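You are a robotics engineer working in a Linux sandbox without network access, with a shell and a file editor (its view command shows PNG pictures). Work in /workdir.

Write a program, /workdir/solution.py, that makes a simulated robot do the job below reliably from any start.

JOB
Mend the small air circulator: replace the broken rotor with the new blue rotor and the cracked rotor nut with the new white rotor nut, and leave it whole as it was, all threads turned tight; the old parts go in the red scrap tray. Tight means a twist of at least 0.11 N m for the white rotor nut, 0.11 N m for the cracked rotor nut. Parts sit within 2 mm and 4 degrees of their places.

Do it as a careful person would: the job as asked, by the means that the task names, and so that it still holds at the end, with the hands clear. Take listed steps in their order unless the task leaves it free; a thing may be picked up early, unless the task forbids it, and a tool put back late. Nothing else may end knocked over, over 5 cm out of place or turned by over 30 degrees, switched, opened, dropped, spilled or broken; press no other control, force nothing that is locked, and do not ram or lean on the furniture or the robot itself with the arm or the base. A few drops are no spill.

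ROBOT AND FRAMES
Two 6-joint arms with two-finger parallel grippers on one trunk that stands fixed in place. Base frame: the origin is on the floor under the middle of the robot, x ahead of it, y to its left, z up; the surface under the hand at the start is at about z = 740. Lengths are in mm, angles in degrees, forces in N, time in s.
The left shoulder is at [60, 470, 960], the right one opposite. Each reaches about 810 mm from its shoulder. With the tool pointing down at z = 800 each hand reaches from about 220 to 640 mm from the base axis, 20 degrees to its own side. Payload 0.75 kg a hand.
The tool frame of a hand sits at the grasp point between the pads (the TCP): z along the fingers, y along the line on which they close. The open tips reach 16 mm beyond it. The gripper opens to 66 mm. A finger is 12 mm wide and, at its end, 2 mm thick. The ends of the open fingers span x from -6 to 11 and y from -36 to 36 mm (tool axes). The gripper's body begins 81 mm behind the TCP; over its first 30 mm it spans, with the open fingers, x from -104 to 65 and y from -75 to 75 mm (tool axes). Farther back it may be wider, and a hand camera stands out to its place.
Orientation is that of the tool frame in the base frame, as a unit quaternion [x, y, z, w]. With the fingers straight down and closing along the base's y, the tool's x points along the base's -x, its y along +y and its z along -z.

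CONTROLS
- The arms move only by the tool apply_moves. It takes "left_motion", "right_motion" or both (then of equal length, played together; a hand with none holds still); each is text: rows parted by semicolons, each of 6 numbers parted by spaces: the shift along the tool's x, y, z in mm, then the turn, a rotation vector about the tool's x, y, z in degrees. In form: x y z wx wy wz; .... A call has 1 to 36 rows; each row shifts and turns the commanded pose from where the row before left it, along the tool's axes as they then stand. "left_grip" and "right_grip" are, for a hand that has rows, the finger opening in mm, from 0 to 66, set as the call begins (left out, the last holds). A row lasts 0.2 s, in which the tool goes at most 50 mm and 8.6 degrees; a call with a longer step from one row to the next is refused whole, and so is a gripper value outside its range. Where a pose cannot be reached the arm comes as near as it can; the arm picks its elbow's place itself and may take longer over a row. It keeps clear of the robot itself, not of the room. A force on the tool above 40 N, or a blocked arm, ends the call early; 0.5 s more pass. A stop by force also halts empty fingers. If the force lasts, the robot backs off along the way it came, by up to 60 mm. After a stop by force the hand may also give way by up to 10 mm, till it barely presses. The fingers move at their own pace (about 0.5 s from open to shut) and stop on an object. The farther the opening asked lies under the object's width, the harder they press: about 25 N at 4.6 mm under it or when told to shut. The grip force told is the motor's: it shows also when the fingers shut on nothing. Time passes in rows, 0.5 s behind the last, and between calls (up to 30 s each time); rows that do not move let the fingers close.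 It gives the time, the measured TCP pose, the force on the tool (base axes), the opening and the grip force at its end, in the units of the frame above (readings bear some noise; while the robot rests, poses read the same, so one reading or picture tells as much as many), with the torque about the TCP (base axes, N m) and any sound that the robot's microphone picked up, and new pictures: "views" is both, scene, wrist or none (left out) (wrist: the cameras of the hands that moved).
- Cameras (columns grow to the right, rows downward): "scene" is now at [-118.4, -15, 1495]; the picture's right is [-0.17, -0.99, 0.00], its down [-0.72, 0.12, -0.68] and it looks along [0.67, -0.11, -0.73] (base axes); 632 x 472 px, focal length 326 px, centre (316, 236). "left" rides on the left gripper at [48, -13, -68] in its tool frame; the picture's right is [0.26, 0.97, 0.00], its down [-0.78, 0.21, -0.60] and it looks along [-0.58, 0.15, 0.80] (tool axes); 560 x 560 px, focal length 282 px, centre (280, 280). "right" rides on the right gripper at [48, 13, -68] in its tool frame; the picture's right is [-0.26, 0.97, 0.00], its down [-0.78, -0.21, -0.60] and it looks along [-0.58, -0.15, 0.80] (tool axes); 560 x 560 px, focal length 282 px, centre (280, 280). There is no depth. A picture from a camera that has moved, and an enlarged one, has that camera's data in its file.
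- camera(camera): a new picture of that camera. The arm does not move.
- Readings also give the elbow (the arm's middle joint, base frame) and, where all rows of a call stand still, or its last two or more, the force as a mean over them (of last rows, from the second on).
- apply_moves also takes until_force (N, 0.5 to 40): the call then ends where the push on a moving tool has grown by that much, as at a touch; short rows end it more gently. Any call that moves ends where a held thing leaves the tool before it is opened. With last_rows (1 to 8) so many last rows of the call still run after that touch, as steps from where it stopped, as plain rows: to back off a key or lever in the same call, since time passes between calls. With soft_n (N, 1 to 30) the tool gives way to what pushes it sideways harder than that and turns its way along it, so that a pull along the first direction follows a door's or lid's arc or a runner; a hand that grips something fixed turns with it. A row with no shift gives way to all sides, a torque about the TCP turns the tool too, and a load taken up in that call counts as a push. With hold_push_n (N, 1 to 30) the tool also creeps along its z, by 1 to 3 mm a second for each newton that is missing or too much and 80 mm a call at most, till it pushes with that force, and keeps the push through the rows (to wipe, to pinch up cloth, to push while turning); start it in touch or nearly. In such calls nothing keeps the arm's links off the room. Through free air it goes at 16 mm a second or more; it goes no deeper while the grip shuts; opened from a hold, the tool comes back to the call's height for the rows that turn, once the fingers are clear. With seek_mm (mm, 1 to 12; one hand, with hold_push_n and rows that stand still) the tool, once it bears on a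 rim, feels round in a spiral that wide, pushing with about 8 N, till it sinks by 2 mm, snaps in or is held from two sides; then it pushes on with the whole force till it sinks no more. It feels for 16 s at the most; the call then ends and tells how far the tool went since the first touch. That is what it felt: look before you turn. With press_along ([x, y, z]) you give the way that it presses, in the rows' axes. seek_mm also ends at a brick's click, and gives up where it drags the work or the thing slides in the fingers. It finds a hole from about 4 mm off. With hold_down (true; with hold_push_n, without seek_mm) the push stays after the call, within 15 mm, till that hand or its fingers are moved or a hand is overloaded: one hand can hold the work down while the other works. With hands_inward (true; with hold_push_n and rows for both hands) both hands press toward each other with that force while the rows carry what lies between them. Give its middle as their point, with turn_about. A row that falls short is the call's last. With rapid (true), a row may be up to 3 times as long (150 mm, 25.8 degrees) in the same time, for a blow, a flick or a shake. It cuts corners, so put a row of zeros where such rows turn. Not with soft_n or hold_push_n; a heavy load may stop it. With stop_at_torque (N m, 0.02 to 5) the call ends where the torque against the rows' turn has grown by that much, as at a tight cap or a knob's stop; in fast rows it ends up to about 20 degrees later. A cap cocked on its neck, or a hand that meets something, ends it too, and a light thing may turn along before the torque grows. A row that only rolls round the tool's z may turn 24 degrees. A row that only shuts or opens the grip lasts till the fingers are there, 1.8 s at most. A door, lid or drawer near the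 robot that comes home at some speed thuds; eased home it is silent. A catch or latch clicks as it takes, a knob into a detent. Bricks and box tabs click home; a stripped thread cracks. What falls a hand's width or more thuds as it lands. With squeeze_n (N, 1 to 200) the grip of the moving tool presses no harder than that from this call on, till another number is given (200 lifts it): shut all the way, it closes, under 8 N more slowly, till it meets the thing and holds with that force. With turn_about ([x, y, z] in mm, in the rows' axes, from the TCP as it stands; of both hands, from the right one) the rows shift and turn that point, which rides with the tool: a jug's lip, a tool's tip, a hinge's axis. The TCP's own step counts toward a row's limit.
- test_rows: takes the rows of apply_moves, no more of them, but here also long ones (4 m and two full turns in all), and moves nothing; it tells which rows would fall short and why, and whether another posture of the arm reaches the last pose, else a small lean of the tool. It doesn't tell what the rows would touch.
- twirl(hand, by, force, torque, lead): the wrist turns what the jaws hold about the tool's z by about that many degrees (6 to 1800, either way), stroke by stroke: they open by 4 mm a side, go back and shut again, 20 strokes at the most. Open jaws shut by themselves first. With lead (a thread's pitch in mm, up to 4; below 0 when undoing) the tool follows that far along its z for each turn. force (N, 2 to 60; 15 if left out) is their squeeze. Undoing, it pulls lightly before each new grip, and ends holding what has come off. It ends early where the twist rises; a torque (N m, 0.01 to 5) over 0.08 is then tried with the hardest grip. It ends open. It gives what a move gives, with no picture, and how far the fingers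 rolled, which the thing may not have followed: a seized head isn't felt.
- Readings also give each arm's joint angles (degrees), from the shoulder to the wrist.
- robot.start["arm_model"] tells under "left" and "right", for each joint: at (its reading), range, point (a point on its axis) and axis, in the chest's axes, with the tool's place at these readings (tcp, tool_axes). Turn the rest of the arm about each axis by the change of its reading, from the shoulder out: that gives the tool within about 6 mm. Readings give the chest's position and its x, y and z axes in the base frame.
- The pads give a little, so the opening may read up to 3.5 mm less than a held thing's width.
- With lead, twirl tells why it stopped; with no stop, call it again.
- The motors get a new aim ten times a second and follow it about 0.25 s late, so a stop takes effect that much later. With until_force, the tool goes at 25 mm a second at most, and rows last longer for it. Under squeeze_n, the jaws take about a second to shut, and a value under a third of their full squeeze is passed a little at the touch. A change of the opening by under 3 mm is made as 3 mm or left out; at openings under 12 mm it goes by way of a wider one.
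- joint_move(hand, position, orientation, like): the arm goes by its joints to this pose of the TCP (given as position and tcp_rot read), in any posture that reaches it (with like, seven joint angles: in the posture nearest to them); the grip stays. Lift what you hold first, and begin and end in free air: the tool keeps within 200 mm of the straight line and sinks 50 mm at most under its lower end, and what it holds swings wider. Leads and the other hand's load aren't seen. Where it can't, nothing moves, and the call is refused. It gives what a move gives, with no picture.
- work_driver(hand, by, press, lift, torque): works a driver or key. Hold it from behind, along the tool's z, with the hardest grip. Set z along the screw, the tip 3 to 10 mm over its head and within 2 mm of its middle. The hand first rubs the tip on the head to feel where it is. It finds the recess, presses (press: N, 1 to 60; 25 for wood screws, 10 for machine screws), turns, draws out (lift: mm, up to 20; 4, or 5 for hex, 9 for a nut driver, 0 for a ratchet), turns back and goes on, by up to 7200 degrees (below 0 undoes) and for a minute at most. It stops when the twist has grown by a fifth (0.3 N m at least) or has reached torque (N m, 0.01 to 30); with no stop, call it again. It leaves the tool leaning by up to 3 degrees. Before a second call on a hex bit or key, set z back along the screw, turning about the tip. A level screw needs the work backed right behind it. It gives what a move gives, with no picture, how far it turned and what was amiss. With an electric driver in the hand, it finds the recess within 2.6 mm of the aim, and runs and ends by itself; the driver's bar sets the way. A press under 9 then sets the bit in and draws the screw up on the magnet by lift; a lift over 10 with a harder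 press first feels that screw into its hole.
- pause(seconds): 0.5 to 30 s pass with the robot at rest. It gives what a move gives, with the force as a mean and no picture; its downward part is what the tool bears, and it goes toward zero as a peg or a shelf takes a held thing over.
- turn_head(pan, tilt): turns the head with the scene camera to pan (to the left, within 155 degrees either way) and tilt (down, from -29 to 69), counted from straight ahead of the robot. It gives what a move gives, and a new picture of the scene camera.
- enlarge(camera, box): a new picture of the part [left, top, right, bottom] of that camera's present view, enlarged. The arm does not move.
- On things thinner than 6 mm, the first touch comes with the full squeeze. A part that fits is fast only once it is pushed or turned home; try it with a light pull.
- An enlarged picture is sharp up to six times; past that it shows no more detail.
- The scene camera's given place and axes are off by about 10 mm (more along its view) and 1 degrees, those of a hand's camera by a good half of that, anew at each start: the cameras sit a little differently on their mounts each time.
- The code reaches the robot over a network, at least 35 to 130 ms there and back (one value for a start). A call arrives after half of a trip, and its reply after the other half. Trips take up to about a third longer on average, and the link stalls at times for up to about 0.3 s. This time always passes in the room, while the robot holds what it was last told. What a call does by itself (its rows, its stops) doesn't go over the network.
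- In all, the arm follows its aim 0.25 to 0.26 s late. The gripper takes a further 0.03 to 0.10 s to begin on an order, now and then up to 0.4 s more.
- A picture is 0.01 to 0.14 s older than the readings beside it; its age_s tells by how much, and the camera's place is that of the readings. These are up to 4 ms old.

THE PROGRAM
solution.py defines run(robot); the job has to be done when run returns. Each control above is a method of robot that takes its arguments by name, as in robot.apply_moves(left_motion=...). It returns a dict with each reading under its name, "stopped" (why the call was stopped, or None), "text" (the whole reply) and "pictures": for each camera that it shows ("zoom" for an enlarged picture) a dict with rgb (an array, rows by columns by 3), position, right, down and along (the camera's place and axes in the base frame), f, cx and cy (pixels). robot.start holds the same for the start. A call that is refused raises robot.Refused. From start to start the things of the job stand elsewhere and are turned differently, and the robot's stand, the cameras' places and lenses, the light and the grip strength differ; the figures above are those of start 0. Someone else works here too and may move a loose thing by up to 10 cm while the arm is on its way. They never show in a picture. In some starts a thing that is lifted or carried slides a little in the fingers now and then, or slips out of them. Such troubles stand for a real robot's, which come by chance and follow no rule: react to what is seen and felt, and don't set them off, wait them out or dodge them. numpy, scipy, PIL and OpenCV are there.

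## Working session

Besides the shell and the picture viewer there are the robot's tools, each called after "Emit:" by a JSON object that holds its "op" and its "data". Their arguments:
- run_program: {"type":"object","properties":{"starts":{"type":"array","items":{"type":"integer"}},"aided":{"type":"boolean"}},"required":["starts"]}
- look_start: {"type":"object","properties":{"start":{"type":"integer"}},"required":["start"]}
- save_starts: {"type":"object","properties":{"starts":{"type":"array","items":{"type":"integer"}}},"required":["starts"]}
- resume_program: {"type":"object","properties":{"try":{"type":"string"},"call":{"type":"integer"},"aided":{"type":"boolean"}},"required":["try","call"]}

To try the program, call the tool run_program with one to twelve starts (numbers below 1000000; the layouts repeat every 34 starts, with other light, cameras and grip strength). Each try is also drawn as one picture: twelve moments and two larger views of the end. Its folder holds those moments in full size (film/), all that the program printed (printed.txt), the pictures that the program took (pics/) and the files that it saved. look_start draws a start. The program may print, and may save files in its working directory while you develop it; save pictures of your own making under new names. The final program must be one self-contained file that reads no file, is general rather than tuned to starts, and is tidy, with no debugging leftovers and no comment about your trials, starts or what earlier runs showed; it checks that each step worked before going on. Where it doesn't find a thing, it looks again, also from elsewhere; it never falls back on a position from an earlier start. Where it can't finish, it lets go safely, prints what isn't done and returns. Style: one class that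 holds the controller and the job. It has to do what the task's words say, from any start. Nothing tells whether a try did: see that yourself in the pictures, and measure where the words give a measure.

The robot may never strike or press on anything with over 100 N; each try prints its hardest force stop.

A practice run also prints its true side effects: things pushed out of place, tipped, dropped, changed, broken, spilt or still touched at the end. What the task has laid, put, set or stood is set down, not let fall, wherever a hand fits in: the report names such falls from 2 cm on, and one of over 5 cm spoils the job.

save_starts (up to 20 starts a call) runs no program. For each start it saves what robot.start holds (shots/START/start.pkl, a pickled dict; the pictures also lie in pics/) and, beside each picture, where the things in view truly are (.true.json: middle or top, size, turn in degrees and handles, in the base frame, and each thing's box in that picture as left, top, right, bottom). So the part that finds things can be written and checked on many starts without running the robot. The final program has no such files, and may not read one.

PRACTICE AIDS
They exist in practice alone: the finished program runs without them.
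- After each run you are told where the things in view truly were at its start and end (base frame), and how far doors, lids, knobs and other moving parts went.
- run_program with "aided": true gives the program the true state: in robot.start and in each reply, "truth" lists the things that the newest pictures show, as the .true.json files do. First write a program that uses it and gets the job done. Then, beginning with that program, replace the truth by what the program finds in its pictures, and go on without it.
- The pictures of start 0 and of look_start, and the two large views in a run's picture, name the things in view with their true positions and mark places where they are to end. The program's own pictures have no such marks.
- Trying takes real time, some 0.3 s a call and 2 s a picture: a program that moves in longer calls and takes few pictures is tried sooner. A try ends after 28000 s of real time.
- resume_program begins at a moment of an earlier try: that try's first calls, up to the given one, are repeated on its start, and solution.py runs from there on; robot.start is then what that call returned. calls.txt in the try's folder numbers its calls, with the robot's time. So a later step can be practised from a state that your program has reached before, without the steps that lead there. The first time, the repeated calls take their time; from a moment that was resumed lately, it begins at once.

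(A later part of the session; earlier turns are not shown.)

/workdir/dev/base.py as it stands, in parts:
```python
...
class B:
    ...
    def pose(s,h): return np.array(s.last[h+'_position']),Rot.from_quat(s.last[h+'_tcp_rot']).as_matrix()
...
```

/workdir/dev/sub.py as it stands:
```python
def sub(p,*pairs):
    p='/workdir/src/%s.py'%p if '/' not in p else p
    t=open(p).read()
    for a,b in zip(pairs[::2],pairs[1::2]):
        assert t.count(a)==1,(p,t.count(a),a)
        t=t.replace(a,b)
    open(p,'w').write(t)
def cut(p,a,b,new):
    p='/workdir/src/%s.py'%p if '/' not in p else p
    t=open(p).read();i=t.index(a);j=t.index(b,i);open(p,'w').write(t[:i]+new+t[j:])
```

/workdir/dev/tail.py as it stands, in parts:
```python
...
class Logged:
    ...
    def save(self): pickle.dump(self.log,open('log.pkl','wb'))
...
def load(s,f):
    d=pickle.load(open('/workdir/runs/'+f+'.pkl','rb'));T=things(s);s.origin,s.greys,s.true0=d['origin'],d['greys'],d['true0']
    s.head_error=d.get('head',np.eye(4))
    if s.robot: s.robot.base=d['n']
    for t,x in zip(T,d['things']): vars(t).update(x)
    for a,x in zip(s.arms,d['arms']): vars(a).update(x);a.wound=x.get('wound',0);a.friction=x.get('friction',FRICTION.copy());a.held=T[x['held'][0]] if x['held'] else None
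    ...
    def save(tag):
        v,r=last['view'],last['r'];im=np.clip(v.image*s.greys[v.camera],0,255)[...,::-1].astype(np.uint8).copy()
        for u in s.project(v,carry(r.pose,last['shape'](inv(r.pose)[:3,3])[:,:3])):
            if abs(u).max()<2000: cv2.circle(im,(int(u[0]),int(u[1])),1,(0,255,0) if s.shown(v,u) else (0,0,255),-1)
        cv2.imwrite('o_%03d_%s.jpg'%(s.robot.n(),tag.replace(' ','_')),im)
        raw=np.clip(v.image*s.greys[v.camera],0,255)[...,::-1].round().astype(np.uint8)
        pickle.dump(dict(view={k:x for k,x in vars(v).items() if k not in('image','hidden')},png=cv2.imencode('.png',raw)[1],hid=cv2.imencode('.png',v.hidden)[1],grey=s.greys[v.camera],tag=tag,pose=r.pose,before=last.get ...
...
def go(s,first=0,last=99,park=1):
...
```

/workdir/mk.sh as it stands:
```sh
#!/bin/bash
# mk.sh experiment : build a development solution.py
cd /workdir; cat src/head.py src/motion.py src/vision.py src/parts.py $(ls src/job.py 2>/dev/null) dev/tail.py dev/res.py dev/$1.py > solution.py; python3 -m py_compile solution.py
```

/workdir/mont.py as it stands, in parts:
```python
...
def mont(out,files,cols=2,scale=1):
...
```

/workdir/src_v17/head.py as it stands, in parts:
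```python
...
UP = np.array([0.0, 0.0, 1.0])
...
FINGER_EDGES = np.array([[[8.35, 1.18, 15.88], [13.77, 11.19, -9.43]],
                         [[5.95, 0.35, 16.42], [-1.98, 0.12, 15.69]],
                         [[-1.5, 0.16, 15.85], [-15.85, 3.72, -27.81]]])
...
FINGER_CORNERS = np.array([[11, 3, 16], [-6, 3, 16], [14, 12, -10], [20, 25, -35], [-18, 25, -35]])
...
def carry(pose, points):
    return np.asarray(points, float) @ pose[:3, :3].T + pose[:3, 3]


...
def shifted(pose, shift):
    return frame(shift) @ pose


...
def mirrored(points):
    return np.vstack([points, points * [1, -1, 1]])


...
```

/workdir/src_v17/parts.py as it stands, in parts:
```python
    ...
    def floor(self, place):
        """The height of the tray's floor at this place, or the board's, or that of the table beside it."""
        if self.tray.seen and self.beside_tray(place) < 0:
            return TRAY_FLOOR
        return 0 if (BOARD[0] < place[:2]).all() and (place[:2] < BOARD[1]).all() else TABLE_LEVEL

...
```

Emit:
{"op": "run_program", "data": {"starts": [412,413,414,415,416,417,418,419,420,421,422,423]}}

```text
start 412: the program ran to its end; ended at 1114 s after 683 calls; force stops 0; side effects: none; picture: runs/108_start412/film.png
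truly, at the start (base frame, mm): blue rotor middle [570.0, -61.0, 763.0], turned -90.0 degrees; front guard middle [520.0, -235.0, 864.0], turned -90.0 degrees; white rotor nut middle [428.0, -437.0, 758.0], turned -89.0 degrees; guard pin middle [520.0, -143.0, 854.0], turned -90.0 degrees; guard pin middle [520.0, -327.0, 854.0], turned -90.0 degrees; broken rotor middle [513.0, -238.0, 835.0], turned -90.0 degrees; cracked rotor nut middle [520.0, -235.0, 858.0], turned -90.0 degrees; red scrap tray top [500.0, 119.0, 753.0], turned -90.0 degrees; small fan body middle [520.0, -235.0, 804.0], turned -90.0 degrees; fan parts board middle [500.0, -170.0, 750.0], turned -90.0 degrees; red scrap tray middle [500.0, 119.0, 760.0], turned -90.0 degrees
truly, at the end (base frame, mm): blue rotor middle [518.0, -239.0, 835.0], turned -103.0 degrees; front guard middle [518.0, -236.0, 864.0], turned -91.0 degrees; white rotor nut middle [518.0, -235.0, 858.0], turned -73.0 degrees; guard pin middle [520.0, -143.0, 854.0], turned -95.0 degrees; guard pin middle [517.0, -327.0, 854.0], turned -80.0 degrees; broken rotor middle [527.0, 109.0, 767.0], turned -39.0 degrees; cracked rotor nut middle [421.0, 118.0, 762.0], turned -2.0 degrees; red scrap tray top [500.0, 119.0, 753.0], turned -90.0 degrees; small fan body middle [518.0, -235.0, 804.0], turned -91.0 degrees; fan parts board middle [500.0, -170.0, 750.0], turned -90.0 degrees
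The air circulator is mended.

start 413: the program ran to its end; ended at 1080 s after 689 calls; force stops 0; side effects: none; picture: runs/108_start413/film.png
truly, at the start (base frame, mm): blue rotor middle [520.0, 39.0, 763.0], turned -90.0 degrees; front guard middle [470.0, -135.0, 864.0], turned -90.0 degrees; white rotor nut middle [303.0, -200.0, 758.0], turned 144.0 degrees; guard pin middle [470.0, -43.0, 854.0], turned -90.0 degrees; guard pin middle [470.0, -227.0, 854.0], turned -90.0 degrees; broken rotor middle [463.0, -138.0, 835.0], turned -90.0 degrees; red scrap tray top [450.0, 219.0, 753.0], turned -90.0 degrees; red scrap tray middle [450.0, 219.0, 760.0], turned -90.0 degrees; fan parts board middle [450.0, -70.0, 750.0], turned -90.0 degrees; small fan body middle [470.0, -135.0, 804.0], turned -90.0 degrees
truly, at the end (base frame, mm): blue rotor middle [466.0, -140.0, 835.0], turned -132.0 degrees; front guard middle [468.0, -137.0, 864.0], turned -92.0 degrees; white rotor nut middle [468.0, -138.0, 858.0], turned 106.0 degrees; guard pin middle [471.0, -46.0, 854.0], turned -97.0 degrees; guard pin middle [466.0, -230.0, 854.0], turned -96.0 degrees; broken rotor middle [473.0, 210.0, 767.0], turned -36.0 degrees; cracked rotor nut middle [375.0, 216.0, 762.0], turned 16.0 degrees; red scrap tray top [450.0, 219.0, 753.0], turned -90.0 degrees; red scrap tray middle [450.0, 219.0, 760.0], turned -90.0 degrees; small fan body middle [468.0, -138.0, 804.0], turned -92.0 degrees
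The air circulator is mended.

start 414: the program ran to its end; ended at 1144 s after 703 calls; force stops 0; side effects: none; picture: runs/108_start414/film.png
truly, at the start (base frame, mm): blue rotor middle [470.0, 89.0, 763.0], turned -90.0 degrees; front guard middle [420.0, -85.0, 864.0], turned -90.0 degrees; white rotor nut middle [457.0, -262.0, 758.0], turned -146.0 degrees; guard pin middle [420.0, 7.0, 854.0], turned -90.0 degrees; guard pin middle [420.0, -177.0, 854.0], turned -90.0 degrees; broken rotor middle [413.0, -88.0, 835.0], turned -90.0 degrees; cracked rotor nut middle [420.0, -85.0, 858.0], turned -90.0 degrees; red scrap tray top [400.0, 269.0, 753.0], turned -90.0 degrees; small fan body middle [420.0, -85.0, 804.0], turned -90.0 degrees; red scrap tray middle [400.0, 269.0, 760.0], turned -90.0 degrees; fan parts board middle [400.0, -20.0, 750.0], turned -90.0 degrees; small air circulator leaflet middle [730.0, -83.0, 873.0], turned -86.0 degrees
truly, at the end (base frame, mm): blue rotor middle [420.0, -88.0, 835.0], turned -104.0 degrees; front guard middle [421.0, -84.0, 864.0], turned -90.0 degrees; white rotor nut middle [420.0, -85.0, 858.0], turned -72.0 degrees; guard pin middle [420.0, 7.0, 854.0], turned -102.0 degrees; guard pin middle [421.0, -177.0, 854.0], turned -56.0 degrees; broken rotor middle [419.0, 261.0, 767.0], turned -92.0 degrees; cracked rotor nut middle [327.0, 264.0, 762.0], turned 42.0 degrees; red scrap tray top [400.0, 269.0, 753.0], turned -90.0 degrees; red scrap tray middle [400.0, 269.0, 760.0], turned -90.0 degrees
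The air circulator is mended.

start 415: the program ran to its end; ended at 1178 s after 747 calls; force stops 0; side effects: none; picture: runs/108_start415/film.png
truly, at the start (base frame, mm): blue rotor middle [520.0, 139.0, 763.0], turned -90.0 degrees; front guard middle [470.0, -35.0, 864.0], turned -90.0 degrees; white rotor nut middle [310.0, -227.0, 758.0], turned 81.0 degrees; guard pin middle [470.0, 57.0, 854.0], turned -90.0 degrees; guard pin middle [470.0, -127.0, 854.0], turned -90.0 degrees; broken rotor middle [463.0, -38.0, 835.0], turned -90.0 degrees; red scrap tray top [450.0, 319.0, 753.0], turned -90.0 degrees; small fan body middle [470.0, -35.0, 804.0], turned -90.0 degrees; fan parts board middle [450.0, 30.0, 750.0], turned -90.0 degrees; red scrap tray middle [450.0, 319.0, 760.0], turned -90.0 degrees
truly, at the end (base frame, mm): blue rotor middle [466.0, -59.0, 835.0], turned -129.0 degrees; front guard middle [465.0, -51.0, 864.0], turned -86.0 degrees; guard pin middle [458.0, 40.0, 854.0], turned -98.0 degrees; guard pin middle [473.0, -143.0, 854.0], turned -96.0 degrees; broken rotor middle [476.0, 309.0, 767.0], turned -72.0 degrees; cracked rotor nut middle [377.0, 313.0, 762.0], turned -162.0 degrees; red scrap tray top [450.0, 319.0, 753.0], turned -90.0 degrees; red scrap tray middle [450.0, 319.0, 760.0], turned -90.0 degrees
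The air circulator is mended.

start 416: the program ran to its end; ended at 1115 s after 675 calls; force stops 0; side effects: none; picture: runs/108_start416/film.png
truly, at the start (base frame, mm): blue rotor middle [520.0, 39.0, 763.0], turned -90.0 degrees; front guard middle [470.0, -135.0, 864.0], turned -90.0 degrees; white rotor nut middle [382.0, 6.0, 758.0], turned 24.0 degrees; guard pin middle [470.0, -43.0, 854.0], turned -90.0 degrees; guard pin middle [470.0, -227.0, 854.0], turned -90.0 degrees; broken rotor middle [463.0, -138.0, 835.0], turned -90.0 degrees; cracked rotor nut middle [470.0, -135.0, 858.0], turned -90.0 degrees; red scrap tray top [450.0, 219.0, 753.0], turned -90.0 degrees; red scrap tray middle [450.0, 219.0, 760.0], turned -90.0 degrees; fan parts board middle [450.0, -70.0, 750.0], turned -90.0 degrees; small fan body middle [470.0, -135.0, 804.0], turned -90.0 degrees
truly, at the end (base frame, mm): blue rotor middle [466.0, -136.0, 835.0], turned -135.0 degrees; front guard middle [468.0, -133.0, 864.0], turned -93.0 degrees; white rotor nut middle [468.0, -134.0, 858.0], turned -39.0 degrees; guard pin middle [473.0, -42.0, 854.0], turned -102.0 degrees; guard pin middle [463.0, -226.0, 854.0], turned -106.0 degrees; broken rotor middle [475.0, 210.0, 767.0], turned -37.0 degrees; cracked rotor nut middle [374.0, 217.0, 762.0], turned 17.0 degrees; red scrap tray top [450.0, 219.0, 753.0], turned -90.0 degrees; red scrap tray middle [450.0, 219.0, 760.0], turned -90.0 degrees; small fan body middle [468.0, -134.0, 804.0], turned -93.0 degrees
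The air circulator is mended.

start 417: the program ran to its end; ended at 1709 s after 983 calls; force stops 3, the hardest at 41 N; side effects: none; picture: runs/108_start417/film.png
truly, at the start (base frame, mm): blue rotor middle [470.0, -11.0, 763.0], turned -90.0 degrees; front guard middle [420.0, -185.0, 864.0], turned -90.0 degrees; white rotor nut middle [427.0, -346.0, 758.0], turned 66.0 degrees; guard pin middle [420.0, -93.0, 854.0], turned -90.0 degrees; guard pin middle [420.0, -277.0, 854.0], turned -90.0 degrees; broken rotor middle [413.0, -188.0, 835.0], turned -90.0 degrees; cracked rotor nut middle [420.0, -185.0, 858.0], turned -90.0 degrees; red scrap tray top [400.0, 169.0, 753.0], turned -90.0 degrees; red scrap tray middle [400.0, 169.0, 760.0], turned -90.0 degrees; fan parts board middle [400.0, -120.0, 750.0], turned -90.0 degrees; small fan body middle [420.0, -185.0, 804.0], turned -90.0 degrees
truly, at the end (base frame, mm): blue rotor middle [420.0, -189.0, 835.0], turned -103.0 degrees; front guard middle [420.0, -185.0, 864.0], turned -90.0 degrees; white rotor nut middle [421.0, -185.0, 858.0], turned -157.0 degrees; guard pin middle [421.0, -93.0, 854.0], turned -13.0 degrees; guard pin middle [421.0, -277.0, 854.0], turned -81.0 degrees; broken rotor middle [426.0, 157.0, 767.0], turned -35.0 degrees; cracked rotor nut middle [318.0, 169.0, 762.0], turned 19.0 degrees; red scrap tray top [400.0, 169.0, 753.0], turned -90.0 degrees; small fan body middle [421.0, -185.0, 804.0], turned -90.0 degrees; red scrap tray middle [400.0, 169.0, 760.0], turned -90.0 degrees; fan parts board middle [401.0, -120.0, 750.0], turned -90.0 degrees
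While fitting the guard: the guard slipped out of the fingers.
While fitting the guard: the fingers met something on the way to the guard pin.
While fitting the guard: the fingers met something on the way to the guard pin.
While fitting the guard: the fingers met something on the way to the guard pin.
The air circulator is mended.

start 418: the program ran to its end; ended at 1090 s after 694 calls; force stops 0; side effects: none; picture: runs/108_start418/film.png
truly, at the start (base frame, mm): blue rotor middle [520.0, 39.0, 763.0], turned -90.0 degrees; front guard middle [470.0, -135.0, 864.0], turned -90.0 degrees; white rotor nut middle [317.0, -222.0, 758.0], turned 149.0 degrees; guard pin middle [470.0, -43.0, 854.0], turned -90.0 degrees; guard pin middle [470.0, -227.0, 854.0], turned -90.0 degrees; broken rotor middle [463.0, -138.0, 835.0], turned -90.0 degrees; cracked rotor nut middle [470.0, -135.0, 858.0], turned -90.0 degrees; red scrap tray top [450.0, 219.0, 753.0], turned -90.0 degrees; small fan body middle [470.0, -135.0, 804.0], turned -90.0 degrees; fan parts board middle [450.0, -70.0, 750.0], turned -90.0 degrees; red scrap tray middle [450.0, 219.0, 760.0], turned -90.0 degrees
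truly, at the end (base frame, mm): blue rotor middle [467.0, -137.0, 835.0], turned -133.0 degrees; front guard middle [469.0, -134.0, 864.0], turned -91.0 degrees; white rotor nut middle [469.0, -135.0, 858.0], turned 109.0 degrees; guard pin middle [470.0, -43.0, 854.0], turned -106.0 degrees; guard pin middle [468.0, -227.0, 854.0], turned -102.0 degrees; broken rotor middle [477.0, 205.0, 767.0], turned -37.0 degrees; cracked rotor nut middle [375.0, 216.0, 762.0], turned 19.0 degrees; red scrap tray top [450.0, 219.0, 753.0], turned -90.0 degrees; red scrap tray middle [450.0, 219.0, 760.0], turned -90.0 degrees; small fan body middle [469.0, -135.0, 804.0], turned -91.0 degrees
The air circulator is mended.

start 419: the program ran to its end; ended at 1085 s after 673 calls; force stops 0; side effects: none; picture: runs/108_start419/film.png
truly, at the start (base frame, mm): blue rotor middle [371.0, 56.0, 763.0], turned 97.0 degrees; front guard middle [420.0, -135.0, 864.0], turned -90.0 degrees; white rotor nut middle [273.0, -216.0, 758.0], turned -54.0 degrees; guard pin middle [420.0, -43.0, 854.0], turned -90.0 degrees; guard pin middle [420.0, -227.0, 854.0], turned -90.0 degrees; broken rotor middle [413.0, -138.0, 835.0], turned -90.0 degrees; red scrap tray top [400.0, 219.0, 753.0], turned -90.0 degrees; fan parts board middle [400.0, -70.0, 750.0], turned -90.0 degrees; small fan body middle [420.0, -135.0, 804.0], turned -90.0 degrees; red scrap tray middle [400.0, 219.0, 760.0], turned -90.0 degrees
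truly, at the end (base frame, mm): blue rotor middle [419.0, -133.0, 835.0], turned 95.0 degrees; front guard middle [419.0, -135.0, 864.0], turned -91.0 degrees; white rotor nut middle [419.0, -136.0, 858.0], turned 163.0 degrees; guard pin middle [421.0, -44.0, 854.0], turned -103.0 degrees; guard pin middle [418.0, -228.0, 854.0], turned -125.0 degrees; broken rotor middle [427.0, 206.0, 767.0], turned -34.0 degrees; cracked rotor nut middle [325.0, 215.0, 762.0], turned 24.0 degrees; red scrap tray top [400.0, 219.0, 753.0], turned -90.0 degrees; red scrap tray middle [400.0, 219.0, 760.0], turned -90.0 degrees; small fan body middle [419.0, -136.0, 804.0], turned -91.0 degrees
The air circulator is mended.

start 420: the program ran to its end; ended at 1252 s after 768 calls; force stops 0; side effects: none; picture: runs/108_start420/film.png
truly, at the start (base frame, mm): blue rotor middle [570.0, -61.0, 763.0], turned -90.0 degrees; front guard middle [520.0, -235.0, 864.0], turned -90.0 degrees; white rotor nut middle [499.0, -397.0, 758.0], turned -98.0 degrees; guard pin middle [520.0, -327.0, 854.0], turned -90.0 degrees; broken rotor middle [513.0, -238.0, 835.0], turned -90.0 degrees; cracked rotor nut middle [520.0, -235.0, 858.0], turned -90.0 degrees; red scrap tray top [500.0, 119.0, 753.0], turned -90.0 degrees; red scrap tray middle [500.0, 119.0, 760.0], turned -90.0 degrees; small fan body middle [520.0, -235.0, 804.0], turned -90.0 degrees; fan parts board middle [500.0, -170.0, 750.0], turned -90.0 degrees; small air circulator leaflet middle [797.0, -272.0, 873.0], turned -95.0 degrees
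truly, at the end (base frame, mm): blue rotor middle [521.0, -238.0, 835.0], turned -99.0 degrees; front guard middle [522.0, -235.0, 864.0], turned -93.0 degrees; guard pin middle [526.0, -143.0, 854.0], turned -93.0 degrees; guard pin middle [517.0, -327.0, 854.0], turned -86.0 degrees; broken rotor middle [523.0, 110.0, 767.0], turned -40.0 degrees; cracked rotor nut middle [422.0, 116.0, 762.0], turned 24.0 degrees; red scrap tray top [500.0, 119.0, 753.0], turned -90.0 degrees; small fan body middle [522.0, -235.0, 804.0], turned -93.0 degrees; fan parts board middle [500.0, -170.0, 750.0], turned -90.0 degrees; red scrap tray middle [500.0, 119.0, 760.0], turned -90.0 degrees
While fitting the blue rotor: the blue rotor isn't where it was seen.
The air circulator is mended.

start 421: the program ran to its end; ended at 1101 s after 697 calls; force stops 0; side effects: none; picture: runs/108_start421/film.png
truly, at the start (base frame, mm): blue rotor middle [470.0, 89.0, 763.0], turned -90.0 degrees; front guard middle [420.0, -85.0, 864.0], turned -90.0 degrees; white rotor nut middle [326.0, -254.0, 758.0], turned 68.0 degrees; guard pin middle [420.0, 7.0, 854.0], turned -90.0 degrees; guard pin middle [420.0, -177.0, 854.0], turned -90.0 degrees; broken rotor middle [413.0, -88.0, 835.0], turned -90.0 degrees; red scrap tray top [400.0, 269.0, 753.0], turned -90.0 degrees; small fan body middle [420.0, -85.0, 804.0], turned -90.0 degrees; red scrap tray middle [400.0, 269.0, 760.0], turned -90.0 degrees; fan parts board middle [400.0, -20.0, 750.0], turned -90.0 degrees
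truly, at the end (base frame, mm): blue rotor middle [418.0, -91.0, 835.0], turned -98.0 degrees; front guard middle [418.0, -87.0, 864.0], turned -89.0 degrees; white rotor nut middle [418.0, -88.0, 858.0], turned 109.0 degrees; guard pin middle [417.0, 4.0, 854.0], turned -86.0 degrees; guard pin middle [419.0, -180.0, 854.0], turned -100.0 degrees; broken rotor middle [418.0, 262.0, 767.0], turned -92.0 degrees; cracked rotor nut middle [324.0, 263.0, 762.0], turned 40.0 degrees; red scrap tray top [400.0, 269.0, 753.0], turned -90.0 degrees; red scrap tray middle [400.0, 269.0, 760.0], turned -90.0 degrees; small fan body middle [418.0, -88.0, 804.0], turned -89.0 degrees
The air circulator is mended.

start 422: the program ran to its end; ended at 1000 s after 641 calls; force stops 0; side effects: none; picture: runs/108_start422/film.png
truly, at the start (base frame, mm): blue rotor middle [470.0, -61.0, 763.0], turned -90.0 degrees; front guard middle [420.0, -235.0, 864.0], turned -90.0 degrees; white rotor nut middle [383.0, -407.0, 758.0], turned 135.0 degrees; guard pin middle [420.0, -143.0, 854.0], turned -90.0 degrees; guard pin middle [420.0, -327.0, 854.0], turned -90.0 degrees; broken rotor middle [413.0, -238.0, 835.0], turned -90.0 degrees; red scrap tray top [400.0, 119.0, 753.0], turned -90.0 degrees; red scrap tray middle [400.0, 119.0, 760.0], turned -90.0 degrees; fan parts board middle [400.0, -170.0, 750.0], turned -90.0 degrees; small fan body middle [420.0, -235.0, 804.0], turned -90.0 degrees
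truly, at the end (base frame, mm): blue rotor middle [418.0, -240.0, 835.0], turned -103.0 degrees; front guard middle [418.0, -236.0, 864.0], turned -91.0 degrees; guard pin middle [420.0, -145.0, 854.0], turned -79.0 degrees; guard pin middle [417.0, -329.0, 854.0], turned -94.0 degrees; broken rotor middle [424.0, 109.0, 767.0], turned -34.0 degrees; cracked rotor nut middle [320.0, 118.0, 762.0], turned 13.0 degrees; red scrap tray top [400.0, 119.0, 753.0], turned -90.0 degrees; small fan body middle [418.0, -237.0, 804.0], turned -91.0 degrees; fan parts board middle [400.0, -170.0, 750.0], turned -90.0 degrees
The air circulator is mended.

start 423: the program ran to its end; ended at 1050 s after 682 calls; force stops 0; side effects: none; picture: runs/108_start423/film.png
truly, at the start (base frame, mm): blue rotor middle [470.0, 89.0, 763.0], turned -90.0 degrees; front guard middle [420.0, -85.0, 864.0], turned -90.0 degrees; white rotor nut middle [459.0, -268.0, 758.0], turned 150.0 degrees; guard pin middle [420.0, 7.0, 854.0], turned -90.0 degrees; guard pin middle [420.0, -177.0, 854.0], turned -90.0 degrees; broken rotor middle [413.0, -88.0, 835.0], turned -90.0 degrees; cracked rotor nut middle [420.0, -85.0, 858.0], turned -90.0 degrees; red scrap tray top [400.0, 269.0, 753.0], turned -90.0 degrees; red scrap tray middle [400.0, 269.0, 760.0], turned -90.0 degrees; fan parts board middle [400.0, -20.0, 750.0], turned -90.0 degrees; small fan body middle [420.0, -85.0, 804.0], turned -90.0 degrees
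truly, at the end (base frame, mm): blue rotor middle [418.0, -89.0, 835.0], turned -104.0 degrees; front guard middle [419.0, -85.0, 864.0], turned -91.0 degrees; white rotor nut middle [419.0, -86.0, 858.0], turned 165.0 degrees; guard pin middle [421.0, 6.0, 854.0], turned -99.0 degrees; guard pin middle [417.0, -178.0, 854.0], turned -114.0 degrees; broken rotor middle [420.0, 261.0, 767.0], turned -94.0 degrees; cracked rotor nut middle [328.0, 264.0, 762.0], turned 39.0 degrees; red scrap tray top [400.0, 269.0, 753.0], turned -90.0 degrees; red scrap tray middle [400.0, 269.0, 760.0], turned -90.0 degrees; small fan body middle [419.0, -86.0, 804.0], turned -91.0 degrees
The air circulator is mended.
```

```bash
cd /workdir && cp solution.py old/solution_v17.py && cat mont.py | head -20; for s in 415 420 422; do ls runs/108_start$s/pics/*right.png | tail -6 | tr '\n' ' '; echo; done; ls runs/108_start417 ; ls runs/108_start417/pics | grep png | tail -75 | tr '\n' ' '; grep -v 'apply_moves$\|camera$\|enlarge$' runs/108_start417/calls.txt | tail -22
```

```text
import sys
from PIL import Image, ImageDraw
def mont(out,files,cols=2,scale=1):
    ims=[Image.open(f).convert('RGB') for f in files]
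    ims=[i.resize((int(i.width*scale),int(i.height*scale)),Image.LANCZOS) for i in ims]
    w=max(i.width for i in ims);h=max(i.height for i in ims)
    W=Image.new('RGB',(w*cols,h*((len(ims)+cols-1)//cols)))
    for k,i in enumerate(ims):
        ImageDraw.Draw(i).text((3,3),files[k].replace('runs/','').replace('/pics',''),fill=(0,255,0))
        W.paste(i,(w*(k%cols),h*(k//cols)))
    W.save(out)
if __name__=='__main__':
    mont('/workdir/pics/m.png',sys.argv[3:],int(sys.argv[1]),float(sys.argv[2]))
runs/108_start415/pics/732_right.png runs/108_start415/pics/733_right.png runs/108_start415/pics/782_right.png runs/108_start415/pics/799_right.png runs/108_start415/pics/802_right.png runs/108_start415/pics/803_right.png 
runs/108_start420/pics/763_right.png runs/108_start420/pics/767_right.png runs/108_start420/pics/778_right.png runs/108_start420/pics/779_right.png runs/108_start420/pics/822_right.png runs/108_start420/pics/823_right.png 
runs/108_start422/pics/631_right.png runs/108_start422/pics/635_right.png runs/108_start422/pics/646_right.png runs/108_start422/pics/647_right.png runs/108_start422/pics/690_right.png runs/108_start422/pics/691_right.png 
calls.txt
film
film.png
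pics
printed.txt
solution.py
434_zoom.png 443_zoom.png 444_right.png 486_right.png 491_right.png 492_zoom.png 500_right.png 508_right.png 518_right.png 525_right.png 533_right.png 541_right.png 549_right.png 583_right.png 595_right.png 596_zoom.png 600_right.png 604_right.png 608_right.png 624_zoom.png 627_right.png 630_zoom.png 633_right.png 636_right.png 639_right.png 655_right.png 662_right.png 666_right.png 669_zoom.png 672_zoom.png 675_zoom.png 679_zoom.png 698_zoom.png 702_right.png 706_right.png 710_right.png 713_zoom.png 716_zoom.png 719_zoom.png 722_zoom.png 743_zoom.png 746_right.png 750_right.png 754_right.png 757_zoom.png 761_zoom.png 764_zoom.png 767_zoom.png 789_zoom.png 792_right.png 796_right.png 800_right.png 803_zoom.png 806_zoom.png 809_zoom.png 812_zoom.png 832_zoom.png 839_right.png 842_zoom.png 845_zoom.png 849_zoom.png 852_zoom.png 866_right.png 870_zoom.png 901_right.png 905_zoom.png 943_right.png 948_right.png 952_right.png 964_right.png 966_right.png 986_right.png 989_right.png 998_right.png 999_right.png 731 1287.6 s joint_move
734 1292.6 s joint_move
739 1303.2 s joint_move
742 1307.2 s joint_move
745 1310.3 s joint_move
748 1318.4 s joint_move
751 1326.4 s joint_move
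754 1339.3 s joint_move
777 1402.8 s joint_move
780 1409.4 s joint_move
783 1413.6 s joint_move
786 1421.2 s joint_move
789 1428.9 s joint_move
792 1441.6 s joint_move
878 1569.4 s joint_move
883 1579.4 s joint_move
886 1585.4 s joint_move
933 1650.0 s joint_move
939 1652.9 s joint_move
956 1674.5 s joint_move
977 1701.2 s joint_move
981 1705.1 s joint_move
```

View /workdir/runs/108_start417/film.png

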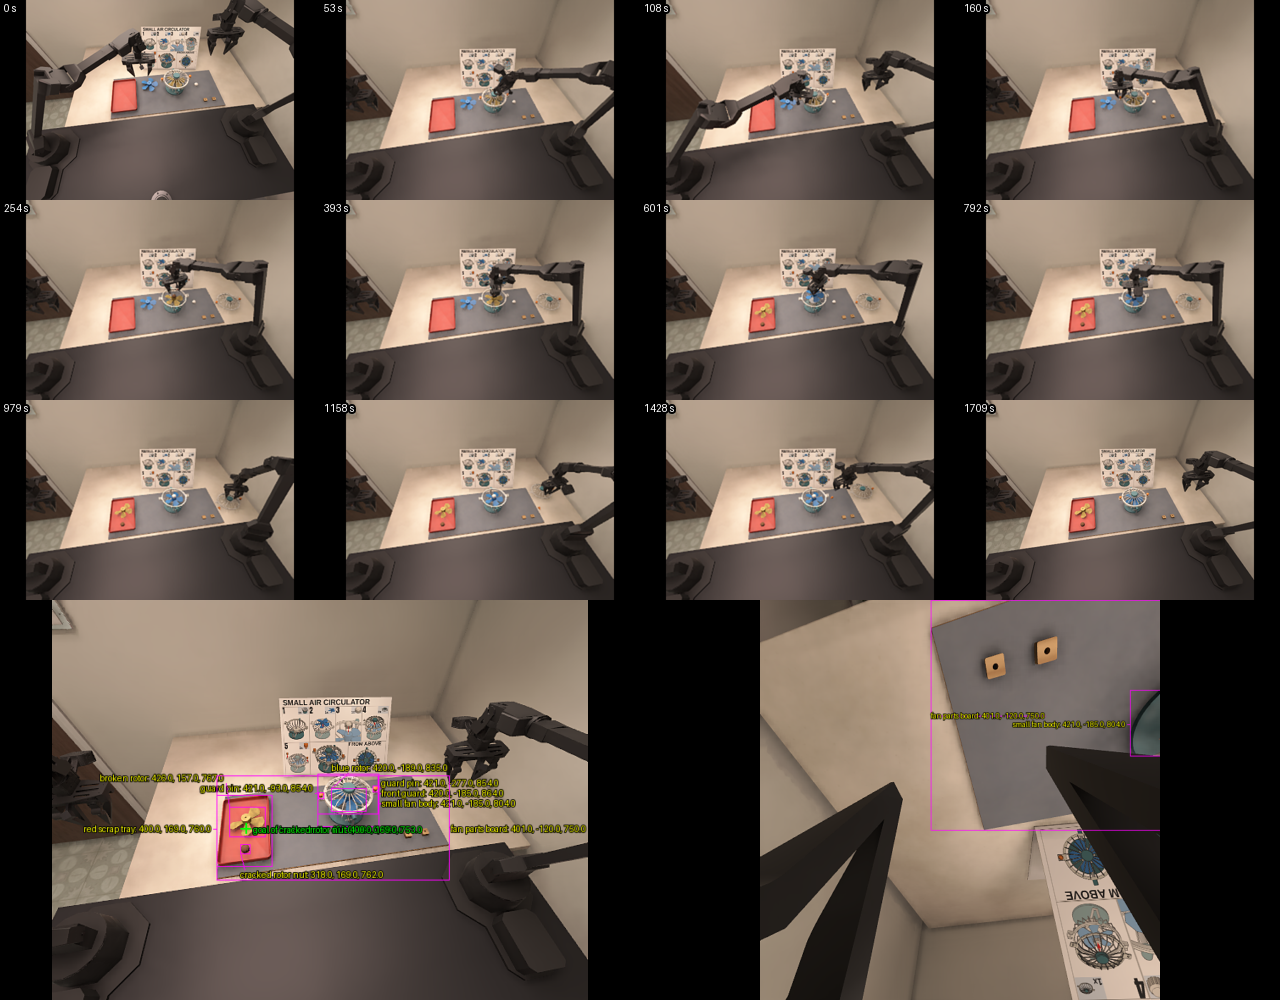

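```bash
cd /workdir && P=runs/108_start417/pics; python3 mont.py 4 0.6 $P/662_right.png $P/666_right.png $P/669_zoom.png $P/679_zoom.png $P/722_zoom.png $P/767_zoom.png $P/812_zoom.png $P/832_zoom.png runs/108_start415/pics/802_right.png runs/108_start420/pics/822_right.png runs/108_start422/pics/690_right.png $P/839_right.png; python3 -c "
from PIL import Image; i=Image.open('pics/m.png'); print(i.size); i.thumbnail((1500,1500)); i.save('pics/m.png')"
```

```text
(1516, 1008)
```

View /workdir/pics/m.png

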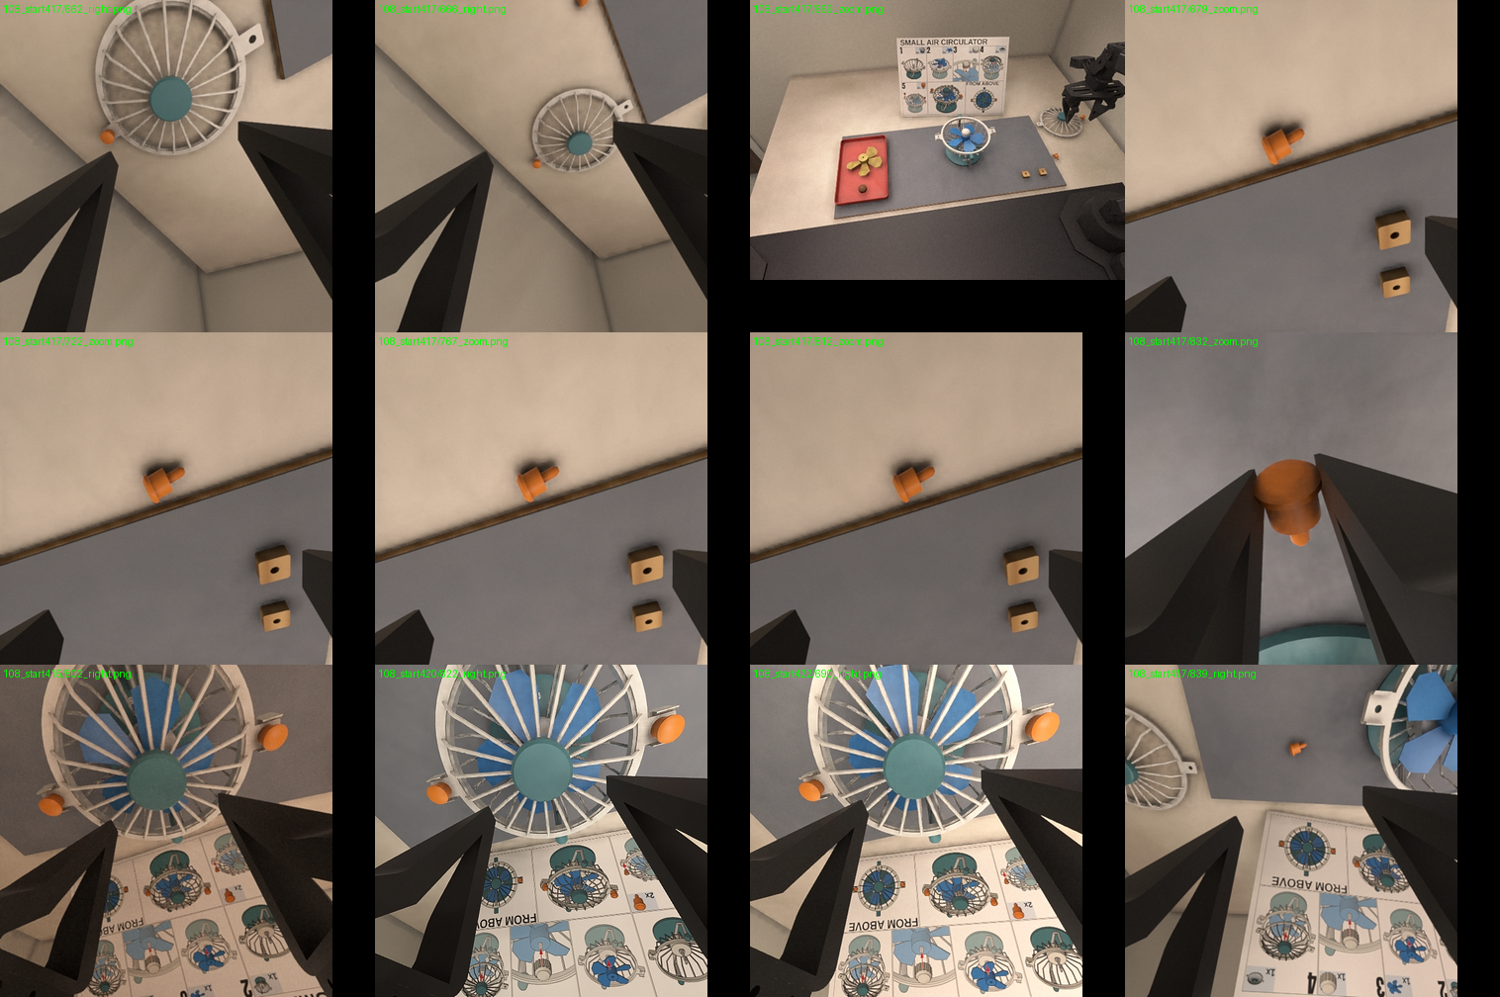

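```bash
cd /workdir && python3 - <<'E'
import glob,json,re
from mont import mont
fs=[]
for s in (415,420,422):
    z=sorted(glob.glob(f'runs/108_start{s}/pics/*_zoom.png'))
    z=[f for f in z if json.load(open(f[:-4]+'.json'))['position'][2]<1200]
    print(s,[f[-12:-9] for f in z[-8:]])
    nums=[int(f[-12:-9]) for f in z]
    gap=max(range(len(z)-8,len(z)),key=lambda i:nums[i]-nums[i-1] if nums[i]>520 else 0)
    fs.append(z[gap])
mont('pics/m.png',fs,3,0.7)
E
sed -n '/def plan_fallen/,/def rim_grip/p;/def clearance/,/def heading_for/p' src/parts.py; grep -n 'FINGER_CORNERS =\|TABLE_LEVEL\|^HOVER\|FINGERTIP' src/head.py; sed -n '/def centre/,/^$/p;/def lower/,/^$/p' src/motion.py
```

```text
415 ['484', '516', '541', '676', '734', '735', '739', '758']
420 ['545', '557', '598', '717', '780', '781', '785', '804']
422 ['426', '436', '478', '584', '648', '649', '653', '670']
    def clearance(self, arm, part, pose, body_only=False):
        """How far the open hand keeps from all else at this pose."""
        fingers = mirrored(FINGER_CORNERS + [0, part.width / 2 + 7, 0])
        points = carry(pose, np.vstack([fingers, mirrored(BODY_CORNERS), carry(arm.lens, CAMERA_CORNERS)]))
        bulk = self.bulk(part)
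        beside = norm(points[:, None, :2] - bulk[:, :2], axis=2) - bulk[:, 2]
        rooms = np.maximum(beside - 2, points[:, 2:] - bulk[:, 3]).min(1)
        body = points[len(fingers):]
        ground = np.where(self.beside_tray(body) < 25, 27, 5)
        return min((body[:, 2] - ground).min(), rooms[len(fingers) * body_only:].min())

    def heading_for(self, arm, part, place, lean):
    def plan_fallen(self, part):
        """The arm, lean and tool pose for a fallen part, if any: fingers level, as nearly along its axis as may be.

        A pin that can't be had so is taken crosswise, to be laid down anew.
        A grip that has just failed comes last, as does one with a finger on the board's edge.
        """
        small, choices = part.radius < 20, []
        tips = mirrored(FINGER_CORNERS[:2] + [0, part.width / 2 + 9, 0])
        for lean in range(-180, 180, 5) if small else range(-30, 31, 10):
            for heading in bearing(part.pose[2, :3]) + np.arange(0, 360, 15):
                pose = part.pose @ (aim(part.core * UP, heading, lean) @ frame(-self.pinch(part)) if small
                                    else self.grip_pose(part, 0, heading, lean))
                pose = shifted(pose, max(part.level + 2 - carry(pose, FINGER_EDGES)[..., 2].min(), 0) * UP)
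                for arm in self.arms if abs(pose[2, 1]) < 0.15 else ():
                    away = abs(wrapped(bearing(pose[:3, 1]) - 90 - self.azimuth(arm, pose[:3, 3])))
                    cost = 180 - tilt_of(pose) if small and arm is self.left is self.taker(part) else abs(lean)
                    if part in self.pins and (cost > PIN_LEAN or arm is self.left):
                        cost = 50 + abs(lean + 80)
                    failed = small and part.shaken and abs(lean - part.lean) < 25
                    on_edge = any(self.floor(tip) > part.level for tip in carry(pose, tips))
                    cost += 60 * (arm is not self.taker(part)) + 70 * failed + 90 * on_edge
                    choices.append((cost + away / 15, arm, lean, pose))
        for _, arm, lean, pose in sorted(choices, key=lambda choice: choice[0]):
            if (arm is self.right or part is not self.guard) and self.gets_at(arm, part, pose):
                return arm, lean, pose
        return None

    def gets_at(self, arm, part, pose):
        """Whether the hand can come to this pose along its fingers, which go wherever the part lies."""
        return all(self.clearance(arm, part, stop, stop is pose) > 4 and self.joints_for(arm, stop, 10) is not None
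                   for stop in (pose, pose @ frame(-2 * HOVER * UP)))

    def least_lean(self, part, heading, spare=4):
        """How far the right hand must lean to reach a part on the fan at this heading, with some reach to spare."""
        for lean in range(45):
            pose = self.grip_pose(part, part.pose[:3, 3] + 8 * UP, heading, lean)
            if self.joints_for(self.right, pose, spare) is not None:
                break
        return lean

    def rim_grip(self):
26:HOVER = 35
43:FINGERTIP = np.array([3.0, 0, 16])
46:FINGER_CORNERS = np.array([[11, 3, 16], [-6, 3, 16], [14, 12, -10], [20, 25, -35], [-18, 25, -35]])
56:TABLE_LEVEL, WALL = -9, -590
57:GUARD_RESTS = np.array([[x, -420.0, TABLE_LEVEL] for x in (-20, -100, 90)])
    def centre(self, arm, point, goal):
        """Bring a point on the tool to rest at the goal. Tells whether it got there."""
        for tries in (4, 2, 2, 2):
            self.settle(arm, point, goal, 0.9, tries)
            blocked = self.now[arm.name + "_wrist_force"][2] > 6
            self.relax(arm)
            miss = carry(self.tool(arm), point) - goal
            if blocked or norm(miss[:2]) < 1.8 and -3.5 < miss[2] < 2.8:
                break
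        return norm(miss[:2]) < 3.5 and miss[2] < 4

    def lower(self, arm, point, goal, force):
        """Step a point on the tool down to the goal, unless it bears with this force first. Gives the height reached.
```

View /workdir/pics/m.png

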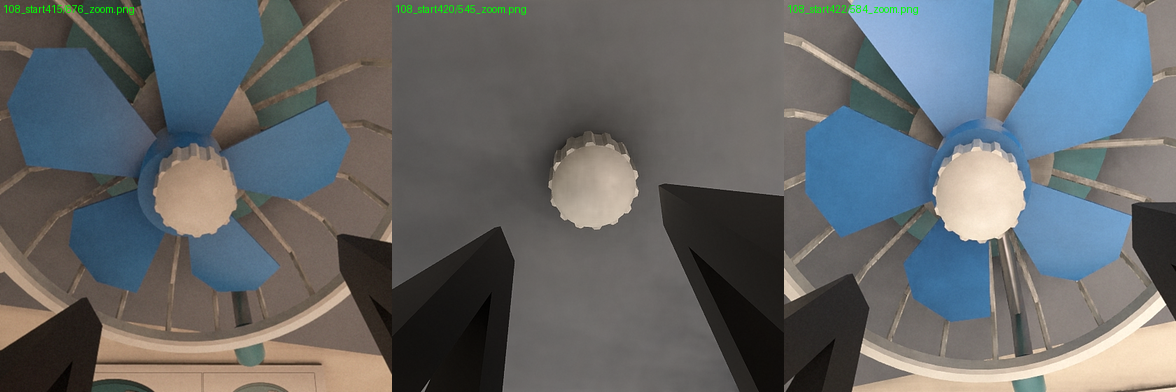

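```bash
cd /workdir && python3 mont.py 1 0.6 runs/108_start420/pics/717_zoom.png; cat dev/d5.py; cat dev/res.py | head -50; grep '== dump' runs/107_start411/out.txt | tr '\n' ';'; grep -n 'def mirrored' -A3 src/head.py; grep -n '^FINGER_EDGES\|^PIN_LEAN\|PIN_HEADING' -A1 src/head.py; sed -n '/def examine/,/^$/p' src/parts.py; sed -n '/def heading_for/,/^$/p' src/parts.py
```

```text
def main(s):
    load(s,'103_start371/s06');s.robot.base=758
    a=s.right;s.read_arm(a);s.read_arm(s.left);a.command=s.aim_for(a,a.q);a.in_step=False
    s.guard.state='fitted';s.follow_fan()
    s.check_seat(s.guard);print('STAND',s.pins_stand())
    if not any(p.shaken for p in s.pins): return go(s,7,99)
    s.recover()
    go(s,6,99)
VERBOSE=False
import glob
def resume(s):
    """find the dump that matches this moment"""
    if s.now['t']<1: return 0
    L=[]
    for f in sorted(glob.glob('/workdir/runs/*/s[01]*.pkl'))[::-1]:
        d=pickle.load(open(f,'rb'));L.append((abs(d['arms'][1]['q']-s.right.q).max()+abs(d['arms'][0]['q']-s.left.q).max(),len(L),f))
    e,_,f=min(L);print('resumed',f[14:],e)
    if e>2: raise Exception('no dump')
    load(s,f[14:-4]);s.mid='_r' in f[-12:];return int(f[-6:-4])
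== dump s01 call 61 t 123.8;== dump s02 call 134 t 228.8;== dump s03 call 270 t 468.9;== dump s04 call 313 t 549.2;== dump s05 call 363 t 621.0;== dump s06 call 543 t 903.9;== dump s07 call 633 t 1023.4;== dump s08 call 667 t 1069.8;== dump s09 call 675 t 1080.8;143:def mirrored(points):
144-    return np.vstack([points, points * [1, -1, 1]])
145-
146-
40:FINGER_EDGES = np.array([[[8.35, 1.18, 15.88], [13.77, 11.19, -9.43]],
41-                         [[5.95, 0.35, 16.42], [-1.98, 0.12, 15.69]],
--
70:PIN_LEAN, PIN_HEADING = 40, 95
71-
    def examine(self, part):
        """Look for a fallen part, in the fan or round it. Tells whether it was seen how it lies."""
        place = self.fan.pose[:3, 3] + 80 * UP
        if len(part.refuted) != (0 if norm((part.pose[:3, 3] - place)[:2]) < 100 else 2):
            with suppress(Setback):
                self.search(part)
                place = part.pose[:3, 3] + part.height * UP
        part.state = "fallen"
        for _ in range(2):
            views, aimed = self.look_round(place, part), place
            place = self.middle_of(views, part, aimed)
            if norm(place - aimed) < 45:
                break
        for lift in (0, 1, -1):
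            share, pose = self.lie_of(views, part, place + 5 * lift * part.pitch * UP)
            if share > 0.5:
                part.pose, part.level, part.refuted = pose, self.floor(pose[:3, 3]), []
                return True
        part.refuted.append(part.pose[:2, 3])
        return False

    def heading_for(self, arm, part, place, lean):
        """The most fitting heading at which the arm can hold the part at this place and above it, or None."""
        best = self.azimuth(arm, place)
        if part is self.guard:
            turn = turn_of(self.fan.pose) if place[2] > 50 else turn_of(part.pose) * (part.state == "loose")
            headings = [turn + GUARD_HEADING]
        elif part in self.pins and place[2] > 50:
            headings = np.linspace(turn_of(self.fan.pose), best, 5)
        elif part in self.pins and norm(place - self.seat_of(part)) > 5:
            headings = [best + PIN_HEADING]
        else:
            headings = best + np.array(sorted(range(-150, 151, 15), key=abs))
        poses = [self.grip_pose(part, place, heading, lean) for heading in headings]
        rooms = [10 if place[2] > 50 else min(self.clearance(arm, part, pose), 10) for pose in poses]
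        for k in sorted(range(len(poses)), key=lambda k: 0.4 * k - rooms[k]):
            if rooms[k] > 3 and all(self.joints_for(arm, shifted(poses[k], lift * UP), 10) is not None
                                    for lift in (part.entry + 26, 0)):
                return headings[k]
        return None
```

View /workdir/pics/m.png

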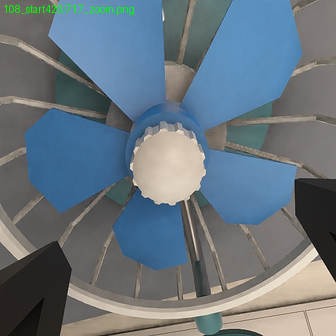

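```bash
cd /workdir && python3 - <<'E'
exec(open('/workdir/dev/sub.py').read())
sub('parts','''        tips = mirrored(FINGER_CORNERS[:2] + [0, part.width / 2 + 9, 0])
''','','''                pose = shifted(pose, max(part.level + 2 - carry(pose, FINGER_EDGES)[..., 2].min(), 0) * UP)
''','''                pose, on_edge = self.above_ground(part, pose)
''','''                    on_edge = any(self.floor(tip) > part.level for tip in carry(pose, tips))
''','','''    def gets_at(self, arm, part, pose):
''','''    def above_ground(self, part, pose):
        """The pose lifted till the open fingers clear the ground, and whether one of them is over a step in it.

        The hand then stands off from the step, so that shutting the fingers draws the part away from it.
        """
        tips = mirrored(FINGER_CORNERS[:2] + [0, part.width / 2 + 9, 0])
        level, side = max((self.floor(carry(pose, tip)), np.sign(tip[1])) for tip in tips)
        on_edge = level > part.level
        lift = (level + 0.5 if on_edge else part.level + 2) - carry(pose, FINGER_EDGES)[..., 2].min()
        return shifted(pose, max(lift, 0) * UP - 4 * side * on_edge * pose[:3, 1]), on_edge

    def gets_at(self, arm, part, pose):
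''')
E
cat > dev/y1.py <<'E'
def main(s):
    go(s,0,1)
VERBOSE=False
E
./mk.sh y1; cat runs/108_start417/pics/662_right.json | head -c 600; echo; grep -n 'camera$\|enlarge$\|head$' runs/108_start417/calls.txt | awk -F: '$1>560 && $1<680{printf "%s; ", $2}'
```

```text
{"position": [468.9, -578.8, 955.4], "right": [0.5222, 0.8527, -0.019], "down": [0.6636, -0.3921, 0.6371], "along": [0.5358, -0.3453, -0.7705], "f": 281.5, "cx": 280.0, "cy": 280.0, "age_s": 0.111}
571 928.9 s enlarge; 574 933.1 s camera; 577 936.9 s enlarge; 580 945.1 s camera; 583 952.7 s camera; 586 960.3 s camera; 601 992.5 s camera; 608 1002.3 s camera; 612 1009.1 s camera; 615 1013.0 s enlarge; 618 1021.1 s enlarge; 621 1029.2 s enlarge; 624 1037.2 s enlarge; 643 1088.0 s enlarge; 646 1093.1 s camera; 650 1100.7 s camera; 654 1108.3 s camera; 657 1111.3 s enlarge; 660 1119.6 s enlarge; 663 1127.6 s enlarge; 666 1135.7 s enlarge; 
```

Emit:
{"op": "run_program", "data": {"starts": [417], "aided": true}}

```text
start 417: the program ran to its end; ended at 121 s after 61 calls; force stops 0; side effects: none; picture: runs/109_start417/film.png
truly, at the start (base frame, mm): blue rotor middle [470.0, -11.0, 763.0], turned -90.0 degrees; front guard middle [420.0, -185.0, 864.0], turned -90.0 degrees; white rotor nut middle [427.0, -346.0, 758.0], turned 66.0 degrees; guard pin middle [420.0, -93.0, 854.0], turned -90.0 degrees; guard pin middle [420.0, -277.0, 854.0], turned -90.0 degrees; broken rotor middle [413.0, -188.0, 835.0], turned -90.0 degrees; cracked rotor nut middle [420.0, -185.0, 858.0], turned -90.0 degrees; red scrap tray top [400.0, 169.0, 753.0], turned -90.0 degrees; red scrap tray middle [400.0, 169.0, 760.0], turned -90.0 degrees; fan parts board middle [400.0, -120.0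, 750.0], turned -90.0 degrees; small fan body middle [420.0, -185.0, 804.0], turned -90.0 degrees
truly, at the end (base frame, mm): blue rotor middle [470.0, -11.0, 763.0], turned -90.0 degrees; front guard middle [420.0, -185.0, 864.0], turned -90.0 degrees; white rotor nut middle [427.0, -346.0, 758.0], turned 66.0 degrees; guard pin middle [420.0, -93.0, 854.0], turned -90.0 degrees; guard pin middle [420.0, -277.0, 854.0], turned -90.0 degrees; broken rotor middle [413.0, -188.0, 835.0], turned -90.0 degrees; cracked rotor nut middle [420.0, -185.0, 858.0], turned -90.0 degrees; red scrap tray top [400.0, 169.0, 753.0], turned -90.0 degrees; small fan body middle [420.0, -185.0, 804.0], turned -90.0 degrees; red scrap tray middle [400.0, 169.0, 760.0], turned -90.0 degrees; fan parts board middle [400.0, -120.0, 750.0], turned -90.0 degrees
```

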